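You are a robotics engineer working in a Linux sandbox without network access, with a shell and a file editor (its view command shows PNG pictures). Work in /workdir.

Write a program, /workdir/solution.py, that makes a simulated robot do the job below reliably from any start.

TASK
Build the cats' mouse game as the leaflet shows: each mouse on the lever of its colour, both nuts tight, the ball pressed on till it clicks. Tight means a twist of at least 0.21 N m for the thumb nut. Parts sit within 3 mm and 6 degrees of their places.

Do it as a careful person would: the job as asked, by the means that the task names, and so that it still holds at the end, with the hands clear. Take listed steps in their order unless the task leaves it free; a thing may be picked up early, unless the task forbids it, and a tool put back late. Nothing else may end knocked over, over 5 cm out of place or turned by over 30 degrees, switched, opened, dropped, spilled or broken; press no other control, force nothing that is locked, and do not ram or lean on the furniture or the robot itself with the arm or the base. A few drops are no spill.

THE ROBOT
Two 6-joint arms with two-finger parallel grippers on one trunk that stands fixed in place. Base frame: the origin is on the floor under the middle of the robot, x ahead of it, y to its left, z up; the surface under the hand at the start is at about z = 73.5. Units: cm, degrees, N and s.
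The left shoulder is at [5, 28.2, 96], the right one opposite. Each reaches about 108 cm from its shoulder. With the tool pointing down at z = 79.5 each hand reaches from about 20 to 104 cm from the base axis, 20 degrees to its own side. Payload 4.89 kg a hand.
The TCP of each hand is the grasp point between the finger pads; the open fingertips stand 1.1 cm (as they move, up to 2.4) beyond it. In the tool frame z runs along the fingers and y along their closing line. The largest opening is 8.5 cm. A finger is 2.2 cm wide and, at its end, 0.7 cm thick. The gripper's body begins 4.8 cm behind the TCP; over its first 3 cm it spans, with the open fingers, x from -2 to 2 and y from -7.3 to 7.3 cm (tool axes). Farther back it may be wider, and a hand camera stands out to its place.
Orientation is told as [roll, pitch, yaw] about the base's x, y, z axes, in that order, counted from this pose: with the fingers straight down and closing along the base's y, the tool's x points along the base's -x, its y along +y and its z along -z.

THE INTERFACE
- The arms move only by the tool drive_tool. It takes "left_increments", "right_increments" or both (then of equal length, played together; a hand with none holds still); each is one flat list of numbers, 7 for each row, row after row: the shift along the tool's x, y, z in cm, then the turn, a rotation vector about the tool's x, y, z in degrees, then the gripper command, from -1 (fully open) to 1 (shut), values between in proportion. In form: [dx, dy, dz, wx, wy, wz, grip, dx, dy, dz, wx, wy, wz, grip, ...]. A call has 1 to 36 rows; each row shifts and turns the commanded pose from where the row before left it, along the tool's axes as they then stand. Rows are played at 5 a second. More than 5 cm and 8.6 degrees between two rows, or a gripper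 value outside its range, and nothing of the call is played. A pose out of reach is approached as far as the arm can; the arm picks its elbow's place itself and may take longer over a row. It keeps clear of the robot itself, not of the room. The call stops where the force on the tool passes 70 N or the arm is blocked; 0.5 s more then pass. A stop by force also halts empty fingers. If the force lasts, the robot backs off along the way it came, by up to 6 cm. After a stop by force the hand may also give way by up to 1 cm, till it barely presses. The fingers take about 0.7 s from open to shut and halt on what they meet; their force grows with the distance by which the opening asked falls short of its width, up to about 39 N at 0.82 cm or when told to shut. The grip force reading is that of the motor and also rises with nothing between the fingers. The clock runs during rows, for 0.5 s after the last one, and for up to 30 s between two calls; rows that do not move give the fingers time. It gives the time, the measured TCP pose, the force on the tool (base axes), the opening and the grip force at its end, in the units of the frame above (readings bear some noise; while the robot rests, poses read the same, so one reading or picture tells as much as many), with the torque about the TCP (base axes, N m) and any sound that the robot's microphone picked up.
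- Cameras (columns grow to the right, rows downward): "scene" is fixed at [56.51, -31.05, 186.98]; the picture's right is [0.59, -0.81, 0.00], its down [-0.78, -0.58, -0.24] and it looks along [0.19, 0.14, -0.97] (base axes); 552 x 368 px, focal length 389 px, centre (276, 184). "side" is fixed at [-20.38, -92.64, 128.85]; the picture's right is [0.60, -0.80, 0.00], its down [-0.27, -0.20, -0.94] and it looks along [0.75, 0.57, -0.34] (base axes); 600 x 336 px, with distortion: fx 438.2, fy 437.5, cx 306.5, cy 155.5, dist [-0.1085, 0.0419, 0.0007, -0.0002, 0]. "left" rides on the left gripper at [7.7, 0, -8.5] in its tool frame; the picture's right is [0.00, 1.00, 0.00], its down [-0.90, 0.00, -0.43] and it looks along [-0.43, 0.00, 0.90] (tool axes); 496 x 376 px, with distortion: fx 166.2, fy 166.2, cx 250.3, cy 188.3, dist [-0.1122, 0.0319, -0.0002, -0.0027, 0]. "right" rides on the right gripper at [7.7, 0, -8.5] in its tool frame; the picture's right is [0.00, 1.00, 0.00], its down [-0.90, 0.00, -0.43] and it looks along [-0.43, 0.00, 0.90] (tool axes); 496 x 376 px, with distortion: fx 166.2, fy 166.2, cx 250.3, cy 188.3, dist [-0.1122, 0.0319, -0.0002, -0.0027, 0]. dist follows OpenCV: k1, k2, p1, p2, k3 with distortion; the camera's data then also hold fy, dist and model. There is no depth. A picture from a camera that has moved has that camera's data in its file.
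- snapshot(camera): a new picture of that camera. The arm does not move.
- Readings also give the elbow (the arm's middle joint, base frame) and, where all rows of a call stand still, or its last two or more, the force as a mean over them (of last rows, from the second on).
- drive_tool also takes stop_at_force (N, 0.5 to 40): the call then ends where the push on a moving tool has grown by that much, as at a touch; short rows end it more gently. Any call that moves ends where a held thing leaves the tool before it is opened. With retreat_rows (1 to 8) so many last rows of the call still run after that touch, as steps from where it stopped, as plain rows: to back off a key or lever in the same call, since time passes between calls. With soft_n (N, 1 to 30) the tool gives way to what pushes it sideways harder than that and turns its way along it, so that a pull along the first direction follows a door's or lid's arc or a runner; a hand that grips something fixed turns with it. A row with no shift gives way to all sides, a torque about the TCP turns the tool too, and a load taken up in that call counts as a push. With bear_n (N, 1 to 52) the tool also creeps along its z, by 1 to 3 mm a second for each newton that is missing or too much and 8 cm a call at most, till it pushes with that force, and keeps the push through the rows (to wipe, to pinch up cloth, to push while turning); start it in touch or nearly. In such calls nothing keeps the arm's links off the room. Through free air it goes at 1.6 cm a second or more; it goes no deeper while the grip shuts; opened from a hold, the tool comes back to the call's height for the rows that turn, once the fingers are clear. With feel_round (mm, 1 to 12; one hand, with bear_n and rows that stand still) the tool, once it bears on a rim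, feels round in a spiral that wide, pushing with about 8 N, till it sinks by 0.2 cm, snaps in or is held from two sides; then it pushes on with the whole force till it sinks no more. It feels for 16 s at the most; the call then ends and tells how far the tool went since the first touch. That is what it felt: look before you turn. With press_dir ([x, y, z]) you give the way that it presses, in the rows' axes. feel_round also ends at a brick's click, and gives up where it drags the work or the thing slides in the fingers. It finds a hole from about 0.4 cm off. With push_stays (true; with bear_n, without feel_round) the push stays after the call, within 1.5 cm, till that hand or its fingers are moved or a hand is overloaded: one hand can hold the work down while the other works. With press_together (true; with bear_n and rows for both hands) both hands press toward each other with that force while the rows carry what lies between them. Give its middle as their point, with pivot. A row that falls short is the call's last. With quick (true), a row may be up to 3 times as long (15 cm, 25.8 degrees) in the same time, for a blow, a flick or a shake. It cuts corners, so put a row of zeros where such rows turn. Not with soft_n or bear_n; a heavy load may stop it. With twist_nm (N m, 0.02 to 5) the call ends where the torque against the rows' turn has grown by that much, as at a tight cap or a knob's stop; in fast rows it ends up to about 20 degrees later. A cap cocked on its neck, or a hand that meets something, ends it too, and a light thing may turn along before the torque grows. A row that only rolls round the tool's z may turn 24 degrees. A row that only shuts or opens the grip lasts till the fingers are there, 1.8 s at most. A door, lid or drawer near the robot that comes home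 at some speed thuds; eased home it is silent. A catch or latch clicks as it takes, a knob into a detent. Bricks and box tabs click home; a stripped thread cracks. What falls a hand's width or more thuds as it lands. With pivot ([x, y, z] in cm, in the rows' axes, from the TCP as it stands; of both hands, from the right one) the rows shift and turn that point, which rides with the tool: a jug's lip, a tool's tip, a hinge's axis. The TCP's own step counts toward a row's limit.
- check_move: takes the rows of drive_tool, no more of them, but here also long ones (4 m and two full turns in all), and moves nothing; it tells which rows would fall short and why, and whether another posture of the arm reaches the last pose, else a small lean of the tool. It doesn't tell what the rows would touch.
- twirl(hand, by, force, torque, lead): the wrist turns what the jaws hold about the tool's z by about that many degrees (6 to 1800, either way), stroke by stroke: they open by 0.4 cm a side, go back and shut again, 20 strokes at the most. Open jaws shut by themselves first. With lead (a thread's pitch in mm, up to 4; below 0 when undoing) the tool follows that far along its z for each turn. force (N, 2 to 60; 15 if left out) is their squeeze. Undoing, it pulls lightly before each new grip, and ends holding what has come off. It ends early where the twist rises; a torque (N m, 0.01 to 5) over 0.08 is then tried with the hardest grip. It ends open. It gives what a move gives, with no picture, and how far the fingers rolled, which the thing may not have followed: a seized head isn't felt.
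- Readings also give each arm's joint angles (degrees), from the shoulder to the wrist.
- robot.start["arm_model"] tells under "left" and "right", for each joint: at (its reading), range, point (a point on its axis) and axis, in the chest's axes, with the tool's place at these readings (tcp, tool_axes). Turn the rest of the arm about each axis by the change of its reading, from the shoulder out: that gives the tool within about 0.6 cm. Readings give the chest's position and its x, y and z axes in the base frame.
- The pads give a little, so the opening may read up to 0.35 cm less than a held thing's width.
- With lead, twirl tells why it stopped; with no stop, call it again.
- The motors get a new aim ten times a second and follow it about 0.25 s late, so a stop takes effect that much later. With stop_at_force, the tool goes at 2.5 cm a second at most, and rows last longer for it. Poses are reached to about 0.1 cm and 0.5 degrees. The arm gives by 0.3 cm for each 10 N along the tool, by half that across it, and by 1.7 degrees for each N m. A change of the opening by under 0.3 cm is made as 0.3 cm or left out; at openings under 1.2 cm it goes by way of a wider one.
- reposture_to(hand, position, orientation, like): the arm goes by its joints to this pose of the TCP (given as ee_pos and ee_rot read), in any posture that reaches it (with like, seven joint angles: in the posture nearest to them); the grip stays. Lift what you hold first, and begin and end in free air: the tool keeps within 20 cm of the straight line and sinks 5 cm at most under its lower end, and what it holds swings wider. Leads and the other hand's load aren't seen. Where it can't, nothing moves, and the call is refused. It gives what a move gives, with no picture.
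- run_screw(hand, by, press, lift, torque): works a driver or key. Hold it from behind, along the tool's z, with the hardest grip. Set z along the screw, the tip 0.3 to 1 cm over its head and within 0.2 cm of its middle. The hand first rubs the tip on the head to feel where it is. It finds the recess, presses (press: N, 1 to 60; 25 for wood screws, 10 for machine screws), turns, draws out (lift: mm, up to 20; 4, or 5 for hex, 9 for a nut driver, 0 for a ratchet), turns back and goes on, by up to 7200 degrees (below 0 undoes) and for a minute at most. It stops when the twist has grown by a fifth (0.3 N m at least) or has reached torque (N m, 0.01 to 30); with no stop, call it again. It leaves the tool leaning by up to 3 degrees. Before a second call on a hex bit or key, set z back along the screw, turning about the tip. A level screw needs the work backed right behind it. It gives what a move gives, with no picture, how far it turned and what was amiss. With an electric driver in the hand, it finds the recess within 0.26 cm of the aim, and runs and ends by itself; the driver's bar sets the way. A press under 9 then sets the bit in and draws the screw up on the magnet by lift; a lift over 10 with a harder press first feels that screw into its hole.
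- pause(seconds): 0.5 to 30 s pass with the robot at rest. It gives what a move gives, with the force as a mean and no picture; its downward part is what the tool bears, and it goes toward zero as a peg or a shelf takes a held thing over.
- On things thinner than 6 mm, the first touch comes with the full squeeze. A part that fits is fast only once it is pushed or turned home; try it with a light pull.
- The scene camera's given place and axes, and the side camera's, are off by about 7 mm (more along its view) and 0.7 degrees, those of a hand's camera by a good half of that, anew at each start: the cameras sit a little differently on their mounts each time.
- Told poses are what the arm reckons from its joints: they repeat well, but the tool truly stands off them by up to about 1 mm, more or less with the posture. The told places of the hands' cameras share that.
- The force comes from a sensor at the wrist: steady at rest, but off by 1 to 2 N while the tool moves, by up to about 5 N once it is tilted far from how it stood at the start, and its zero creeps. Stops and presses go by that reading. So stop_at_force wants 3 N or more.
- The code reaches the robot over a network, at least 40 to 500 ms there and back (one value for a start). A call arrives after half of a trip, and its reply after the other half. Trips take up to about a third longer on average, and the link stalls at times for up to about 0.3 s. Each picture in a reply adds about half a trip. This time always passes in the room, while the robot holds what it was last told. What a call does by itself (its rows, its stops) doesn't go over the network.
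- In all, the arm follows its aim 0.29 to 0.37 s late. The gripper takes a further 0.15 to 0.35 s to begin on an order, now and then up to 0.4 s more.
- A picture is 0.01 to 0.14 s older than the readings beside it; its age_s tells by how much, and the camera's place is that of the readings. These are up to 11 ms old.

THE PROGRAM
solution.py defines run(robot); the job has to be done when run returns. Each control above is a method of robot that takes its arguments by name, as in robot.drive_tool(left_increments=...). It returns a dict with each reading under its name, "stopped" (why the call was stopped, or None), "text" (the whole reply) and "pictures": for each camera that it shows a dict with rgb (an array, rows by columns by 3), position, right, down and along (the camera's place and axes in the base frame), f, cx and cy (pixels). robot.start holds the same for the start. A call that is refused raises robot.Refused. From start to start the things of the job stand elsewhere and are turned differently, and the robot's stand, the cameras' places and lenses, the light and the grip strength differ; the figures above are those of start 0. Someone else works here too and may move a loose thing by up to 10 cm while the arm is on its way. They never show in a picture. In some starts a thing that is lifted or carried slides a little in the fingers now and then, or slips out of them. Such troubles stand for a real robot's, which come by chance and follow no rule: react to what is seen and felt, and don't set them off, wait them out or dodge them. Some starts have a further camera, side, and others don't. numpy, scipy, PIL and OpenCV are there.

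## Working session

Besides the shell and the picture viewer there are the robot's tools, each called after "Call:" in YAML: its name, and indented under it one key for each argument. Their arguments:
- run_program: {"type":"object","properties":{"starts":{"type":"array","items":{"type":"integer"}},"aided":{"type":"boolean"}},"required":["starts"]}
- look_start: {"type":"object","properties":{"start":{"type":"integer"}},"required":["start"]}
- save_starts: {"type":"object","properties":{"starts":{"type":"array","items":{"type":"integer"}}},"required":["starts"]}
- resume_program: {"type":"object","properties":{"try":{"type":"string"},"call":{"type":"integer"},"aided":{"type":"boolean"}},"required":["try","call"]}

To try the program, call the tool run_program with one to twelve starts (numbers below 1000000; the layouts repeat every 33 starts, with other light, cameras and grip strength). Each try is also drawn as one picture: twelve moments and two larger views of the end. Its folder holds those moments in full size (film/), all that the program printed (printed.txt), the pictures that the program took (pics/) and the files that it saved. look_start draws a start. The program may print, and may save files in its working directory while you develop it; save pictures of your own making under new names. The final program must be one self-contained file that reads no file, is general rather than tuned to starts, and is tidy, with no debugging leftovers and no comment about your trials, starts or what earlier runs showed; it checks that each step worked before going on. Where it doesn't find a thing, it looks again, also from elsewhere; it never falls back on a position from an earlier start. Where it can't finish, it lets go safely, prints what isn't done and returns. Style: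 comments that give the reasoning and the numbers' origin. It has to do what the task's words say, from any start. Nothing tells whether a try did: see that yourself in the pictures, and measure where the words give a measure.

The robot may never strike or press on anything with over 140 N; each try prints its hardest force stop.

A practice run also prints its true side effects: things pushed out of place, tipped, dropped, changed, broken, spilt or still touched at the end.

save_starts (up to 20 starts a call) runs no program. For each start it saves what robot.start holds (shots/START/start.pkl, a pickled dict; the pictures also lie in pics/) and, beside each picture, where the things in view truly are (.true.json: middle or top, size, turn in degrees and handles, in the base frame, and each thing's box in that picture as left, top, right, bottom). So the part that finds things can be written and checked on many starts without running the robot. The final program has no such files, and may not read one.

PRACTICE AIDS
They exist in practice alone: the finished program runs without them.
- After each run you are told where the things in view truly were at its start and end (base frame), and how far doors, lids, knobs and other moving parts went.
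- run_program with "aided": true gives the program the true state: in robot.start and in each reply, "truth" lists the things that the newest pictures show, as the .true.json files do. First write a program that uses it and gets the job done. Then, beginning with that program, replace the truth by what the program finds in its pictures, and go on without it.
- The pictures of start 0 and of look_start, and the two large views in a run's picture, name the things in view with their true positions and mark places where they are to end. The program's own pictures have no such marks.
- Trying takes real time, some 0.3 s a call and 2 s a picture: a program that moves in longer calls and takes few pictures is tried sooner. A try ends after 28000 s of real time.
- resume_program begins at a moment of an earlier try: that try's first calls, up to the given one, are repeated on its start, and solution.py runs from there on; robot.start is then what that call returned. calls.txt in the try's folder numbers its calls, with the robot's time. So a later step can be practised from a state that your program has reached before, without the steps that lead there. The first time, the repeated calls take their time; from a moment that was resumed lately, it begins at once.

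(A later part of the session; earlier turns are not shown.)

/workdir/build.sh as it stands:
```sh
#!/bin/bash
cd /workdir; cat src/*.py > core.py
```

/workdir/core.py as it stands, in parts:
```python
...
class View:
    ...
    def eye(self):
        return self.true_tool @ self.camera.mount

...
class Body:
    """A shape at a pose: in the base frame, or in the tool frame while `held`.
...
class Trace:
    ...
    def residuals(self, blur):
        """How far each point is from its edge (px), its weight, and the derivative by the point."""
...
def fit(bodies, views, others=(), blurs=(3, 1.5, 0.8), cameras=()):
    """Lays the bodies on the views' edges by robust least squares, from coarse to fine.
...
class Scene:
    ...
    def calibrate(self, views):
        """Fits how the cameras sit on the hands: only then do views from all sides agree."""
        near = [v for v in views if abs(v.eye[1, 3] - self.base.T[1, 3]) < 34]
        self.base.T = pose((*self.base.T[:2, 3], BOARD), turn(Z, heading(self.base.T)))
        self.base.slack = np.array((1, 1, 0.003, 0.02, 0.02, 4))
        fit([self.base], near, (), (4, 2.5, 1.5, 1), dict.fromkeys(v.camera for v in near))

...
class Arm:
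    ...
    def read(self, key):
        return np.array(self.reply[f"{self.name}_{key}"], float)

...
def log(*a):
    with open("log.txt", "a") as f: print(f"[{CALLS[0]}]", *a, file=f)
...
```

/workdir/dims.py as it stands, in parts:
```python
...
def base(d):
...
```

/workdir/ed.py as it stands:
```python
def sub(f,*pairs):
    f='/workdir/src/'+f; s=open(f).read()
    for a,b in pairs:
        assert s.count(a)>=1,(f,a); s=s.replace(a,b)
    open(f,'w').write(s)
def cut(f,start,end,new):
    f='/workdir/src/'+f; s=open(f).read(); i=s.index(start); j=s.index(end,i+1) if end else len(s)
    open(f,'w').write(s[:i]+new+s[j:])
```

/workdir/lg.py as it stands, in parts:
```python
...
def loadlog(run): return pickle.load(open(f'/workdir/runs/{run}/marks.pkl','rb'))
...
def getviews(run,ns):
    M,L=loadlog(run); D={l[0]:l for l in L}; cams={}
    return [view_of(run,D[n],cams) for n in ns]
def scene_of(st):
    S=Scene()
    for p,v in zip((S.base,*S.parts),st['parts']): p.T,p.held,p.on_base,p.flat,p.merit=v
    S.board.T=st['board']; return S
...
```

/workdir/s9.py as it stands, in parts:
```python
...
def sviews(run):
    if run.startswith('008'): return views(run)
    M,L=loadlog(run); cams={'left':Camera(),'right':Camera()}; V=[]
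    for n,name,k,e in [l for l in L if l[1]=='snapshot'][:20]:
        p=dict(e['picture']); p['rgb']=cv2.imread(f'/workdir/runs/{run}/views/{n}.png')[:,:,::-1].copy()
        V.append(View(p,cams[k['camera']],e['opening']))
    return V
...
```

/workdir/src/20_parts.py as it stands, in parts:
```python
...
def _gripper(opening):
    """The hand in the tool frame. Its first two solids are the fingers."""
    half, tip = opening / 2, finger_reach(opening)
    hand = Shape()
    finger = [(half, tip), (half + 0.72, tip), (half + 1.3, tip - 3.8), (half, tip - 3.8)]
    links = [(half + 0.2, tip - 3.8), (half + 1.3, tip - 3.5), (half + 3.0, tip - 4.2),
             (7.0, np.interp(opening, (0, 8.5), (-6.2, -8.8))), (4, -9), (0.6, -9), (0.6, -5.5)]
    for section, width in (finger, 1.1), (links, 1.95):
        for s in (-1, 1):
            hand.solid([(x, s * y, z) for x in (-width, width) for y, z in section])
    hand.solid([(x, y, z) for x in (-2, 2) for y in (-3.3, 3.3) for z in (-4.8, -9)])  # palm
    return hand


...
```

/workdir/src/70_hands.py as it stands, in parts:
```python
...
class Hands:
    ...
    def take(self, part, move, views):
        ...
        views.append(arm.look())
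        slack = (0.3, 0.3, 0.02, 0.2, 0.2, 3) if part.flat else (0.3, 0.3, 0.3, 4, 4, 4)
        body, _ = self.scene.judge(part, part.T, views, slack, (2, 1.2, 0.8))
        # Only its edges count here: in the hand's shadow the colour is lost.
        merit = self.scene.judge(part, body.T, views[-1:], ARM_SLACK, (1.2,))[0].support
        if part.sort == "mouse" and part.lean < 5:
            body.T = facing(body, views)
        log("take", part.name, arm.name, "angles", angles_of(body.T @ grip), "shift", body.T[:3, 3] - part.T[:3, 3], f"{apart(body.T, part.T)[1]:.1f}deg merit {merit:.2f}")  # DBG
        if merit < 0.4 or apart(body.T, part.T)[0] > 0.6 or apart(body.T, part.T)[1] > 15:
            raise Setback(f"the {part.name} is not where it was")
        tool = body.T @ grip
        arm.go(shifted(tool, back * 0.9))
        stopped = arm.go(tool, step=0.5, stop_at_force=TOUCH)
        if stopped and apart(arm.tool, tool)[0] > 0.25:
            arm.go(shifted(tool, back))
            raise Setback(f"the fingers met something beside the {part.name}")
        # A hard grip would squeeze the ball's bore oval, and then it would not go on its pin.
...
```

```bash
cd /workdir; python3 - <<'E'
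from ed import *
sub('20_parts.py',('''    finger = [(half, tip), (half + 0.72, tip), (half + 1.3, tip - 3.8), (half, tip - 3.8)]
''','''    # Felt out at an edge: 0.6 behind its end a finger is 1.25 thick.
    finger = [(half, tip), (half + 0.72, tip), (half + 1.27, tip - 0.5), (half + 1.3, tip - 3.8),
              (half, tip - 3.8)]
'''))
sub('70_hands.py',('merit < 0.4 or','merit < 0.5 or'))
E
./build.sh
cat > tmp/v9.py <<'E'
import sys,re; sys.path.insert(0,'/workdir')
from lg import *
from s9 import sviews
run=sys.argv[1]; txt=open(f'runs/{run}/log.txt').read()
M,L=loadlog(run); st=M[min(M)]
ups={}
for blk in txt.split('===== step ')[1:]:
    n=re.findall(r'\[(\d+)\]    line up',blk)
    if n: ups.setdefault(blk.split("'")[1],int(n[-1]))
for k in (.98,.99,1,1.01):
    V=sviews(run); S=scene_of(st)
    for v in V: v.focal=v.focal*k
    S.calibrate(V); near=[v for v in V if abs(v.eye[1,3]-S.base.T[1,3])<34]
    tr=fit([S.base],near,(),(.8,),dict.fromkeys(v.camera for v in near)); r=[t.residuals(.8)[:2] for t in tr]; g,w=map(np.concatenate,zip(*r))
    out=[]
    for name,n in ups.items():
        v=getviews(run,[n])[0]; v.focal=v.focal*k; v.camera=V[0].camera if v.hand=='left' else V[7].camera
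        S2=scene_of(v.state); p=[p for p in S2.parts if p.held][0]; b=Body(p.shape,p.T,(.5,.5,.5,1,1,1),True); fit([b],[v],(),(2,1,.7))
        out.append(f"{name}{v.hand[0]} {(b.T-p.T)[:3,3]}")
    print(k,f'rms {np.sqrt(np.average(g*g,weights=w)):.4f} sup {S.base.support:.3f} viewerr {np.std([v.error for v in near],0)}',V[0].camera.error,V[7].camera.error,'\n    ',*out)
E
python3 tmp/v9.py 025_start0; python3 tmp/v9.py 025_start14
```

```text
0.98 rms 0.5314 sup 0.705 viewerr [0.04 0.04 0.03 0.06 0.04 0.05] [ 0.09  0.42  0.73  0.13 -0.09  0.13] [ 0.41 -0.11  0.82 -0.28 -0.5  -0.  ] 
     leverl [ 0.01 -0.01  0.02] keeperl [0.01 0.03 0.  ] mouser [-0.09  0.18  0.38] blockl [-0.24  0.02  0.24] wallr [-0.    0.14  0.15] lidr [-0.02  0.1   0.19] nutr [-0.06  0.13  0.23] drumr [-0.32  0.08  0.48]
0.99 rms 0.5198 sup 0.713 viewerr [0.02 0.04 0.02 0.05 0.03 0.04] [ 0.07  0.37  0.43  0.06 -0.1   0.1 ] [ 0.37 -0.12  0.51 -0.29 -0.43 -0.02] 
     leverl [-0.24 -0.01  0.06] keeperl [ 0.01  0.01 -0.13] mouser [0.   0.15 0.19] blockl [-0.13 -0.    0.08] wallr [ 0.    0.12 -0.02] lidr [-0.08  0.09  0.18] nutr [0.02 0.1  0.05] drumr [-0.2   0.07  0.27]
1 rms 0.5136 sup 0.717 viewerr [0.02 0.04 0.02 0.05 0.04 0.04] [ 0.06  0.32  0.15  0.01 -0.11  0.06] [ 0.33 -0.12  0.21 -0.3  -0.37 -0.04] 
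     leverl [-0.12 -0.03 -0.11] keeperl [-0.16 -0.   -0.22] mouser [0.07 0.13 0.04] blockl [-0.03 -0.01 -0.05] wallr [ 0.    0.09 -0.18] lidr [0.01 0.06 0.01] nutr [ 0.09  0.07 -0.1 ] drumr [-0.11  0.02  0.08]
1.01 rms 0.5187 sup 0.715 viewerr [0.02 0.04 0.03 0.05 0.05 0.04] [ 0.03  0.28 -0.14 -0.05 -0.11  0.01] [ 0.28 -0.1  -0.07 -0.29 -0.31 -0.06] 
     leverl [ 0.   -0.05 -0.28] keeperl [-0.03 -0.03 -0.37] mouser [ 0.13  0.09 -0.13] blockl [ 0.06 -0.04 -0.19] wallr [ 0.    0.05 -0.4 ] lidr [ 0.07  0.03 -0.15] nutr [ 0.14  0.04 -0.24] drumr [-0.08  0.05 -0.07]
0.98 rms 0.4317 sup 0.755 viewerr [0.03 0.02 0.03 0.06 0.06 0.04] [ 0.06  0.37  0.64  0.36 -0.08  0.26] [ 0.62  0.15 -0.57  0.02  0.16 -0.55] 
     leverl [0.08 0.12 0.26] keeperl [0.13 0.13 0.33] mouser [-0.07  0.11  0.32] blockl [-0.2   0.12  0.44] wallr [-0.01  0.18  0.05] lidr [-0.03  0.15  0.13] nutl [-0.12  0.13  0.28]
0.99 rms 0.4185 sup 0.764 viewerr [0.02 0.02 0.02 0.05 0.05 0.03] [ 0.05  0.35  0.32  0.32 -0.1   0.24] [ 0.55  0.16 -0.92  0.01  0.24 -0.55] 
     leverl [-0.16  0.1   0.15] keeperl [-0.1   0.12  0.15] mouser [0.   0.06 0.15] blockl [-0.11  0.11  0.24] wallr [-0.03  0.13 -0.12] lidr [ 0.03  0.1  -0.05] nutl [-0.02  0.12  0.1 ]
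1 rms 0.4114 sup 0.769 viewerr [0.02 0.02 0.02 0.04 0.04 0.03] [ 0.03  0.36 -0.01  0.3  -0.11  0.22] [ 0.49  0.18 -1.25  0.01  0.33 -0.57] 
     leverl [-0.06  0.08 -0.08] keeperl [-0.06  0.1  -0.03] mouser [ 0.07  0.01 -0.  ] blockl [-0.02  0.09  0.04] wallr [-0.07  0.08 -0.27] lidr [ 0.12  0.06 -0.26] nutl [ 0.05  0.1  -0.08]
1.01 rms 0.4144 sup 0.764 viewerr [0.02 0.02 0.01 0.04 0.04 0.03] [ 0.01  0.38 -0.34  0.3  -0.12  0.21] [ 0.43  0.2  -1.56  0.01  0.37 -0.57] 
     leverl [ 0.04  0.06 -0.3 ] keeperl [ 0.03  0.07 -0.24] mouser [ 0.08 -0.03 -0.11] blockl [ 0.05  0.06 -0.17] wallr [-0.17  0.04 -0.47] lidr [ 0.19  0.01 -0.45] nutl [ 0.12  0.08 -0.27]
```

```bash
cd /workdir && ls && wc -l src/*.py
```

```text
__pycache__
all6.sh
b1.py
b2.py
b3.py
b4.py
b5.py
b6.py
b7.py
b8.py
ba.py
build.sh
core.py
data.py
dims.py
ed.py
exp
exp.sh
geo.py
h1.py
kin.py
leaf.py
lg.py
m1.py
m2.py
m3.py
m4.py
mini.py
o1.py
o2.py
ortho.py
p1.py
p2.py
pics
runs
s1.py
s10.py
s11.py
s12.py
s13.py
s2.py
s3.py
s4.py
s5.py
s6.py
s7.py
s8.py
s9.py
sheet.py
shots
solution.py
src
start0
things.py
tmp
up.py
   179 src/10_geometry.py
   181 src/20_parts.py
   256 src/30_vision.py
   157 src/40_find.py
   251 src/45_scene.py
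   114 src/50_arm.py
   215 src/60_plan.py
    19 src/65_steps.py
   232 src/70_hands.py
   302 src/80_build.py
    84 src/99_debug.py
  1990 total
```

```bash
cd /workdir && cat src/10_geometry.py src/20_parts.py
```

```text
from collections import namedtuple
from functools import lru_cache
from itertools import product

import cv2
import numpy as np
from scipy.ndimage import gaussian_filter1d
from scipy.spatial import ConvexHull
from scipy.spatial.transform import Rotation

# ----------------------------------------------------------------------------------------------
# Geometry. Lengths are cm, angles degrees, poses 4 x 4 matrices in the robot's base frame.
# ----------------------------------------------------------------------------------------------

X, Y, Z = np.eye(3)


def unit(v):
    v = np.asarray(v, float)
    return v / (np.linalg.norm(v, axis=-1, keepdims=True) + 1e-12)


def turn(axis, degrees):
    return Rotation.from_rotvec(unit(axis) * np.radians(degrees)).as_matrix()


def pose(at=(0, 0, 0), rot=None):
    T = np.eye(4)
    T[:3, 3] = at
    if rot is not None:
        T[:3, :3] = rot
    return T


def inv(T):
    return pose(-T[:3, :3].T @ T[:3, 3], T[:3, :3].T)


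def apply(T, points):
    return np.asarray(points, float) @ T[:3, :3].T + T[:3, 3]


def shifted(T, by):
    return pose(T[:3, 3] + by, T[:3, :3])


def rotvec(R):
    return Rotation.from_matrix(R).as_rotvec(degrees=True)


def turned(T, vector, about):
    """T after a turn (rotation vector in base axes) about a point."""
    R = Rotation.from_rotvec(vector, degrees=True).as_matrix()
    return pose(about + R @ (T[:3, 3] - about), R @ T[:3, :3])


def apart(A, B):
    """Distance and angle between two poses."""
    return np.linalg.norm(A[:3, 3] - B[:3, 3]), np.linalg.norm(rotvec(A[:3, :3].T @ B[:3, :3]))


def between(A, B, share):
    rot = Rotation.from_rotvec(rotvec(A[:3, :3].T @ B[:3, :3]) * share, degrees=True)
    return pose(A[:3, 3] + share * (B[:3, 3] - A[:3, 3]), A[:3, :3] @ rot.as_matrix())


def angle(a, b):
    return np.degrees(np.arccos(np.clip(unit(a) @ unit(b), -1, 1)))


def heading(T):
    return np.degrees(np.arctan2(T[1, 0], T[0, 0]))


def wrap(degrees, period=360):
    return (degrees + period / 2) % period - period / 2


def swing(a, b):
    """The shortest turn that takes direction a to b."""
    axis = np.cross(a, b)
    return turn(axis if np.linalg.norm(axis) > 1e-9 else np.cross(a, (0.6, 0.8, 0.1)), angle(a, b))


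def ring(count):
    a = (np.arange(count) + 0.5) * 2 * np.pi / count
    return np.c_[np.cos(a), np.sin(a), np.zeros(count)]


def spaced(low, high, step):
    count = max(1, int(round((high - low) / step + 1e-3)))
    return low + (np.arange(count) + 0.5) * (high - low) / count


class Shape:
    """A rigid body made of convex solids, with the points that a picture of it is matched by.

    edges: rows of point, tangent, normals of the two faces that meet there, weight, own colour?
    skin:  rows of point, normal, weight, own colour?; on round faces, where outlines may fall
    """

    STEP = 0.25

    def __init__(self):
        self.edges, self.skin = np.zeros((0, 14)), np.zeros((0, 8))
        self.solids, self.corners, self.holes, self.cloud = [], [], [], np.zeros((0, 3))

    def _edge(self, points, tangents, first, second, weight, own):
        n = len(points)
        columns = [np.broadcast_to(c, (n, 3)) for c in (points, tangents, first, second)]
        self.edges = np.r_[self.edges, np.c_[(*columns, np.full(n, weight), np.full(n, own))]]

    def solid(self, corners):
        """A convex solid that hides and obstructs, given by its corners."""
        corners = np.asarray(corners, float)
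        planes = np.unique(np.round(ConvexHull(corners).equations, 5) + 0.0, axis=0)
        middle = (corners.max(0) + corners.min(0)) / 2
        self.corners.append(corners)
        self.solids.append((planes, middle, np.linalg.norm(corners - middle, axis=1).max()))
        return self

    def box(self, x, y, z, weight=1.0, own=True, foot=1.0):
        """foot weighs the lower edges, which may lie in a contact shadow or be no edges at all."""
        span, axes = np.array([x, y, z], float), np.eye(3)
        for k in range(3):
            a, b = (k + 1) % 3, (k + 2) % 3
            along = spaced(*span[k], self.STEP)[:, None] * axes[k]
            for i in (0, 1):
                for j in (0, 1):
                    low = (a == 2 and i == 0) or (b == 2 and j == 0)
                    self._edge(along + span[a, i] * axes[a] + span[b, j] * axes[b], axes[k],
                               (2 * i - 1) * axes[a], (2 * j - 1) * axes[b],
                               weight * (foot if low else 1), own)
        ticks = [np.linspace(*s, int(np.ceil((s[1] - s[0]) / 0.6)) + 1) for s in span]
        grid = np.stack(np.meshgrid(*ticks), -1).reshape(-1, 3)
        self.cloud = np.r_[self.cloud, grid[np.isclose(grid[..., None], span).any((1, 2))]]
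        return self.solid([(i, j, k) for i in x for j in y for k in z])

    def lathe(self, profile, place=np.eye(4), weight=1.0, own=True, foot=1.0):
        """A convex body of revolution about the z of place; profile: (radius, z) from below."""
        profile = np.array(profile, float)
        R, around = place[:3, :3], ring(64)
        outline = np.r_[[[0, profile[0, 1]]], profile, [[0, profile[-1, 1]]]]
        normals = unit(np.diff(outline, axis=0)[:, ::-1] * (1, -1))
        for k, (r, z) in enumerate(profile):
            if r > 0.15 and normals[k] @ normals[k + 1] < 0.8:
                out = ring(int(round(2 * np.pi * r / self.STEP)))
                faces = [(n[0] * out + n[1] * Z) @ R.T for n in normals[k:k + 2]]
                self._edge(apply(place, r * out + z * Z), np.cross(Z, out) @ R.T, *faces,
                           weight * (foot if k == 0 else 1), own)
        for a, b, n in zip(profile, profile[1:], normals[1:]):
            length = np.linalg.norm(b - a)
            for s in spaced(0, 1, self.STEP / length):
                r, z = a + s * (b - a)
                rows = np.c_[apply(place, r * around + z * Z), (n[0] * around + n[1] * Z) @ R.T,
                             np.full(64, weight), np.full(64, own)]
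                self.skin = np.r_[self.skin, rows]
        for a, b in zip(outline, outline[1:]):
            for s in np.linspace(0, 1, int(np.linalg.norm(b - a) / 0.6) + 2)[1:]:
                r, z = a + s * (b - a)
                self.cloud = np.r_[self.cloud, apply(place, r * ring(int(r * 9) + 5) + z * Z)]
        return self.solid(apply(place, np.vstack([r * ring(12) + z * Z for r, z in profile])))

    def join(self, other, T):
        """Adds another shape at pose T."""
        R, edges, skin = T[:3, :3], other.edges, other.skin
        self.edges = np.r_[self.edges, np.c_[apply(T, edges[:, :3]), *(
            edges[:, k:k + 3] @ R.T for k in (3, 6, 9)), edges[:, 12:]]]
        self.skin = np.r_[self.skin, np.c_[apply(T, skin[:, :3]), skin[:, 3:6] @ R.T, skin[:, 6:]]]
        for corners in other.corners:
            self.solid(apply(T, corners))
        return self

    def hole(self, at, radius, side=1, weight=1.0):
        """The rim of an upright hole in a face that looks up (side 1) or down (-1)."""
        out = ring(int(round(2 * np.pi * radius / self.STEP * 1.5)))
        self._edge(at + radius * out, np.cross(Z, out), side * Z, side * Z, weight, False)
        self.holes.append((np.array(at, float), radius, side))
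        return self
# ----------------------------------------------------------------------------------------------
# The hand and the parts, as measured in close-up pictures. Edges are bevelled, so the sizes that
# match the pictures are some 0.04 cm under the round figures.
# ----------------------------------------------------------------------------------------------


def finger_reach(opening):
    """How far the fingertips stand beyond the TCP: they swing on links, out as they close.
    Measured by touching the table at these openings."""
    return np.interp(opening, (0, 0.9, 2.1, 3.4, 5.1, 6.85, 7.7, 8.5),
                     (2.36, 2.38, 2.35, 2.26, 2.02, 1.64, 1.38, 1.06))


def gripper(opening):
    return _gripper(round(float(opening), 1))


@lru_cache(maxsize=None)
def _gripper(opening):
    """The hand in the tool frame. Its first two solids are the fingers."""
    half, tip = opening / 2, finger_reach(opening)
    hand = Shape()
    # Felt out at an edge: 0.6 behind its end a finger is 1.25 thick.
    finger = [(half, tip), (half + 0.72, tip), (half + 1.27, tip - 0.5), (half + 1.3, tip - 3.8),
              (half, tip - 3.8)]
    links = [(half + 0.2, tip - 3.8), (half + 1.3, tip - 3.5), (half + 3.0, tip - 4.2),
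             (7.0, np.interp(opening, (0, 8.5), (-6.2, -8.8))), (4, -9), (0.6, -9), (0.6, -5.5)]
    for section, width in (finger, 1.1), (links, 1.95):
        for s in (-1, 1):
            hand.solid([(x, s * y, z) for x in (-width, width) for y, z in section])
    hand.solid([(x, y, z) for x in (-2, 2) for y in (-3.3, 3.3) for z in (-4.8, -9)])  # palm
    return hand


# What lies behind the camera's view: the gripper's body, its plug box, the camera on its stalk.
HAND_BACK = Shape().solid(np.vstack([3.9 * ring(10) + z * Z for z in (-8.7, -20)]))
HAND_BACK.solid([(x, y, z) for x in (-5.7, -3) for y in (-1.3, 1.3) for z in (-8, -12)])
HAND_BACK.solid([(x, y, z) for y in (-1.6, 1.6) for x, z in [
    (6.6, -8.6), (9.3, -7.9), (10.3, -10.7), (7.6, -11.6), (3.5, -12.3), (3.5, -11)]])

# Places on the base: x points away from the paws, y from the post to the red lever, and the
# origin is under the middle of the plate.
PLATE = 1.4  # its thickness
MIDDLE = 4.5  # y of the middle of the four lanes
LANES = {"red": 12.0, "yellow": 7.0, "green": 2.0, "blue": -3.0}  # the leaflet's order
AXLE_X, STUD_X, WALL_X = -3.0, 4.5, 8.6
ENDS = (MIDDLE + 11.3, MIDDLE - 11.3)  # y of the keeper's pegs and of the studs
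POST = (-2.0, -14.0)


def base_shape():
    base = Shape().box((-9.95, 9.95), (-18, 18), (0, PLATE - 0.2), foot=0.3)  # well rounded
    bearings = [(-1.37, 1.37), (3.63, 6.37), (-6.37, -3.63), (8.64, 12.47), (-12.47, -8.64)]
    for span in np.add(bearings, MIDDLE):
        for cheek in (-1.2, -0.43), (0.43, 1.2):
            base.box(np.add(cheek, AXLE_X), span, (PLATE, 4.53), foot=0)
    for y, out in zip(ENDS, (1, -1)):
        base.lathe([(0.36, 4.5), (0.36, 6.05)], pose((AXLE_X, y, 0)), foot=0)
        base.lathe([(0.36, PLATE), (0.36, 9.12)], pose((STUD_X, y, 0)), foot=0)
        for x in (-1.8, 1.8):
            base.lathe([(0.22, PLATE), (0.22, 2.1)], pose((STUD_X + x, y, 0)), foot=0)
        base.box((7.72, 9.46), sorted((y + 1.3 * out, y + 1.8 * out)), (PLATE, 2.1), foot=0)
    base.box((5.4, 6.6), (MIDDLE - 9.5, MIDDLE + 9.5), (PLATE, 2.73), foot=0)  # the levers' rest
    base.box((7.15, 7.72), (MIDDLE - 9.5, MIDDLE + 9.5), (PLATE, 2.1), foot=0)
    base.box((9.46, 10.0), (MIDDLE - 13.1, MIDDLE + 13.1), (PLATE, 2.1), foot=0)
    base.lathe([(0.8, PLATE), (0.8, 17.3)], pose((*POST, 0)), foot=0)
    return base.lathe([(0.41, 17.3), (0.41, 18.65)], pose((*POST, 0)), foot=0)


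def lever_shape():
    """The paw is at -x, the mouse's peg at +x."""
    lever = Shape().box((-8.05, 8.22), (-1, 1), (0, 1.03), foot=0.3)
    lever.lathe([(1.57, 1.03), (1.57, 1.53)], pose((-6.68, 0, 0)))
    lever.lathe([(0.36, 1.03), (0.36, 2.55)], pose((6.2, 0, 0)), own=False, foot=0)
    return lever.lathe([(0.27, -2.05), (0.27, 2.05)], pose((-1.3, 0, 0.65), turn(X, 90)), own=False)


def slab(x, y, z, holes=()):
    """A box with its origin in the middle and through holes given as (x, y, radius)."""
    shape = Shape().box((-x / 2, x / 2), (-y / 2, y / 2), (-z / 2, z / 2), foot=0.3)
    for hx, hy, radius in holes:
        for side in (1, -1):
            shape.hole((hx, hy, side * z / 2), radius, side)
    return shape


def drum_shape():
    drum = Shape().lathe([(2.55, -1.965), (2.55, 1.965)], foot=0.3)
    return drum.hole((0, 0, 1.965), 0.84).hole((0, 0, -1.965), 0.84, -1)


def nut_shape():
    """The origin is the middle of the disc, which stands on a hub."""
    nut = Shape().lathe([(1.35, -0.48), (1.35, 0.48)]).lathe([(0.76, -1.0), (0.76, -0.48)], foot=0.5)
    return nut.hole((0, 0, 0.48), 0.37).hole((0, 0, -1.0), 0.37, -1)


# Points on a mouse's ears and eyes. It looks along -x, at the paw of its lever.
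EARS = np.array([(0.5, side * y, z) for side in (1, -1)
                 for y, z in ((1.05, 3.65), (1.1, 3.4), (1.3, 3.5), (1.3, 3.2))])
EYES = np.array([(-0.88, side * 0.41, 3.59) for side in (1, -1)])


def mouse_shape():
    return Shape().lathe([(1.33, 0), (1.35, 1.2), (1.35, 2.2), (1.2, 2.8), (0.98, 3.4), (0.75, 3.9),
                          (0.45, 4.3), (0.2, 4.5)], foot=0.3).hole((0, 0, 0), 0.45, -1)


def ball_shape(weight=1.0):
    """The origin is the ball's centre; the collar points to -z. weight is that of the sphere."""
    a = np.radians(np.linspace(-42, 90, 13))
    ball = Shape().lathe(1.99 * np.c_[np.cos(a), np.sin(a)], weight=weight, foot=0)
    return ball.lathe([(1.32, -2.84), (1.32, -1.4)], own=False).hole((0, 0, -2.84), 0.45, -1)


class Kind:
    """What all parts of one sort share.

    same:  the turns that leave it looking and fitting as before
    rests: the ways it can lie on a flat top, the way it is built in first: its turn, and the
           height at which its outline is sharpest from above
    grips: point and direction of each line along which the fingers may close, and the width there
    depths: how far past that line the fingertips may go
    soft:  whether the grip squashes it
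    """

    def __init__(self, shape, same, rests, grips, depths, round_=False, soft=False):
        self.shape, self.grips, self.depths = shape, grips, depths
        self.round, self.soft = round_, soft
        self.middle = (shape.cloud.min(0) + shape.cloud.max(0)) / 2
        self.size = np.linalg.norm(shape.cloud, axis=1).max()
        self.same = np.array([pose(rot=R) for R in same])
        self.rests = [(pose((0, 0, -(shape.cloud @ R[2]).min()), R), level) for R, level in rests]

    def yaws(self, rest, step):
        """The turns on the floor, a step apart, that differ for a part that rests so."""
        twins = (rest @ self.same @ inv(rest))[:, 2, 2] > 0.999
        return np.arange(0, 360 / twins.sum() - 1, step)


LEVEL = np.eye(3)
HALF_TURNS = [LEVEL, turn(X, 180), turn(Y, 180), turn(Z, 180)]
SPINS = [turn(Z, a) for a in range(0, 360, 15)]
FLIPS_AND_SPINS = SPINS + [R @ turn(X, 180) for R in SPINS]

THIN = (-0.2, 0, 0.15, 0.3, 0.4)  # a flat part leaves the fingertips little room over the table

KINDS = {
    "base": Kind(base_shape(), [LEVEL], [(LEVEL, PLATE)],
                 [((AXLE_X, MIDDLE - 5, 3.6), *way) for way in ((Y, 2.75), (X, 2.4))], (0.5, 1.0)),
    "lever": Kind(lever_shape(), [LEVEL], [(LEVEL, 1.1)],
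                  [((x, 0, 0.52), Y, 2.0) for x in (2.2, 4.0, -3.7)], THIN),
    "keeper": Kind(slab(2.36, 24.94, 1.16, [(0, y, 0.45) for y in (-11.3, 11.3)]), HALF_TURNS,
                   [(LEVEL, 1.2)], [((0, y, 0), X, 2.4) for y in (0, 5, -5)], THIN),
    "mouse": Kind(mouse_shape(), [LEVEL], [(LEVEL, 2.2), (turn(Y, 92), 1.5)],
                  [((0, 0, 1.5), R[1], 2.7) for R in SPINS[:12]], (0.3, 0.6, 1.0), round_=True),
    "block": Kind(slab(5.54, 2.38, 5.44, [(0, 0, 0.43), (-1.8, 0, 0.33), (1.8, 0, 0.33)]),
                  HALF_TURNS, [(LEVEL, 5.5), (turn(X, 90), 2.4), (turn(Y, 90), 5.6)],
                  [((0, 0, 0), X, 5.6), ((0, 0, 0), Y, 2.4)], (-0.6, -0.3, 0, 0.3)),
    "wall": Kind(slab(1.55, 24.8, 5.47), HALF_TURNS, [(LEVEL, 5.5), (turn(Y, 90), 1.6)],
                 [((0, y, 1.5), X, 1.6) for y in (0, 3, -3, 6, -6)], (0, 0.5, 1.0)),
    "lid": Kind(slab(5.58, 25.58, 1.16, [(0, y, 1.81) for y in (-7.5, -2.5, 2.5, 7.5)]
                     + [(0, y, 0.42) for y in (-11.3, 11.3)]), HALF_TURNS,
                [(LEVEL, 1.2)], [((0, y, 0), X, 5.6) for y in (0, 5, -5)], THIN),
    "nut": Kind(nut_shape(), SPINS, [(LEVEL, 1.4), (turn(Y, 90), 1.5)],
                [((0, 0, 0), Y, 2.8)], (0.2, 0.45, 0.7), round_=True),
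    "drum": Kind(drum_shape(), FLIPS_AND_SPINS, [(LEVEL, 4.0), (turn(Y, 90), 3.0)],
                 [((0, 0, 0), Y, 5.2)], (0.4, 0.8, 1.2), round_=True),
    # Lying, the ball leans on its collar's rim: 2.84 cos 75 + 1.32 sin 75 is its radius.
    "ball": Kind(ball_shape(), SPINS, [(LEVEL, 3.0), (turn(Y, 75), 2.2)], [((0, 0, 0), Y, 4.0)],
                 (0.5, 0.8, 1.1, 1.4), round_=True, soft=True),
}

# Colours as ln(red / green), ln(green / blue) and ln(brightness), less those of the wood around.
COLOURS = {
    "red": (0.55, -0.14, -0.3), "yellow": (0.03, 0.39, 0.1), "green": (-0.55, 0.18, -0.28),
    "blue": (-0.38, -0.58, -0.25), "teal": (-0.68, -0.23, -0.3), "beige": (-0.01, 0.09, 0.06),
    "white": (-0.12, -0.16, 0.45), "brown": (0.12, 0.0, -0.56), "cheese": (-0.01, 0.37, 0.19),
    "brass": (0.12, 0.46, -0.55), "pink": (0.25, -0.3, 0.1), "beech": (0.04, 0.04, 0.07),
    "ear": (0.12, -0.28, 0.2),
}
```

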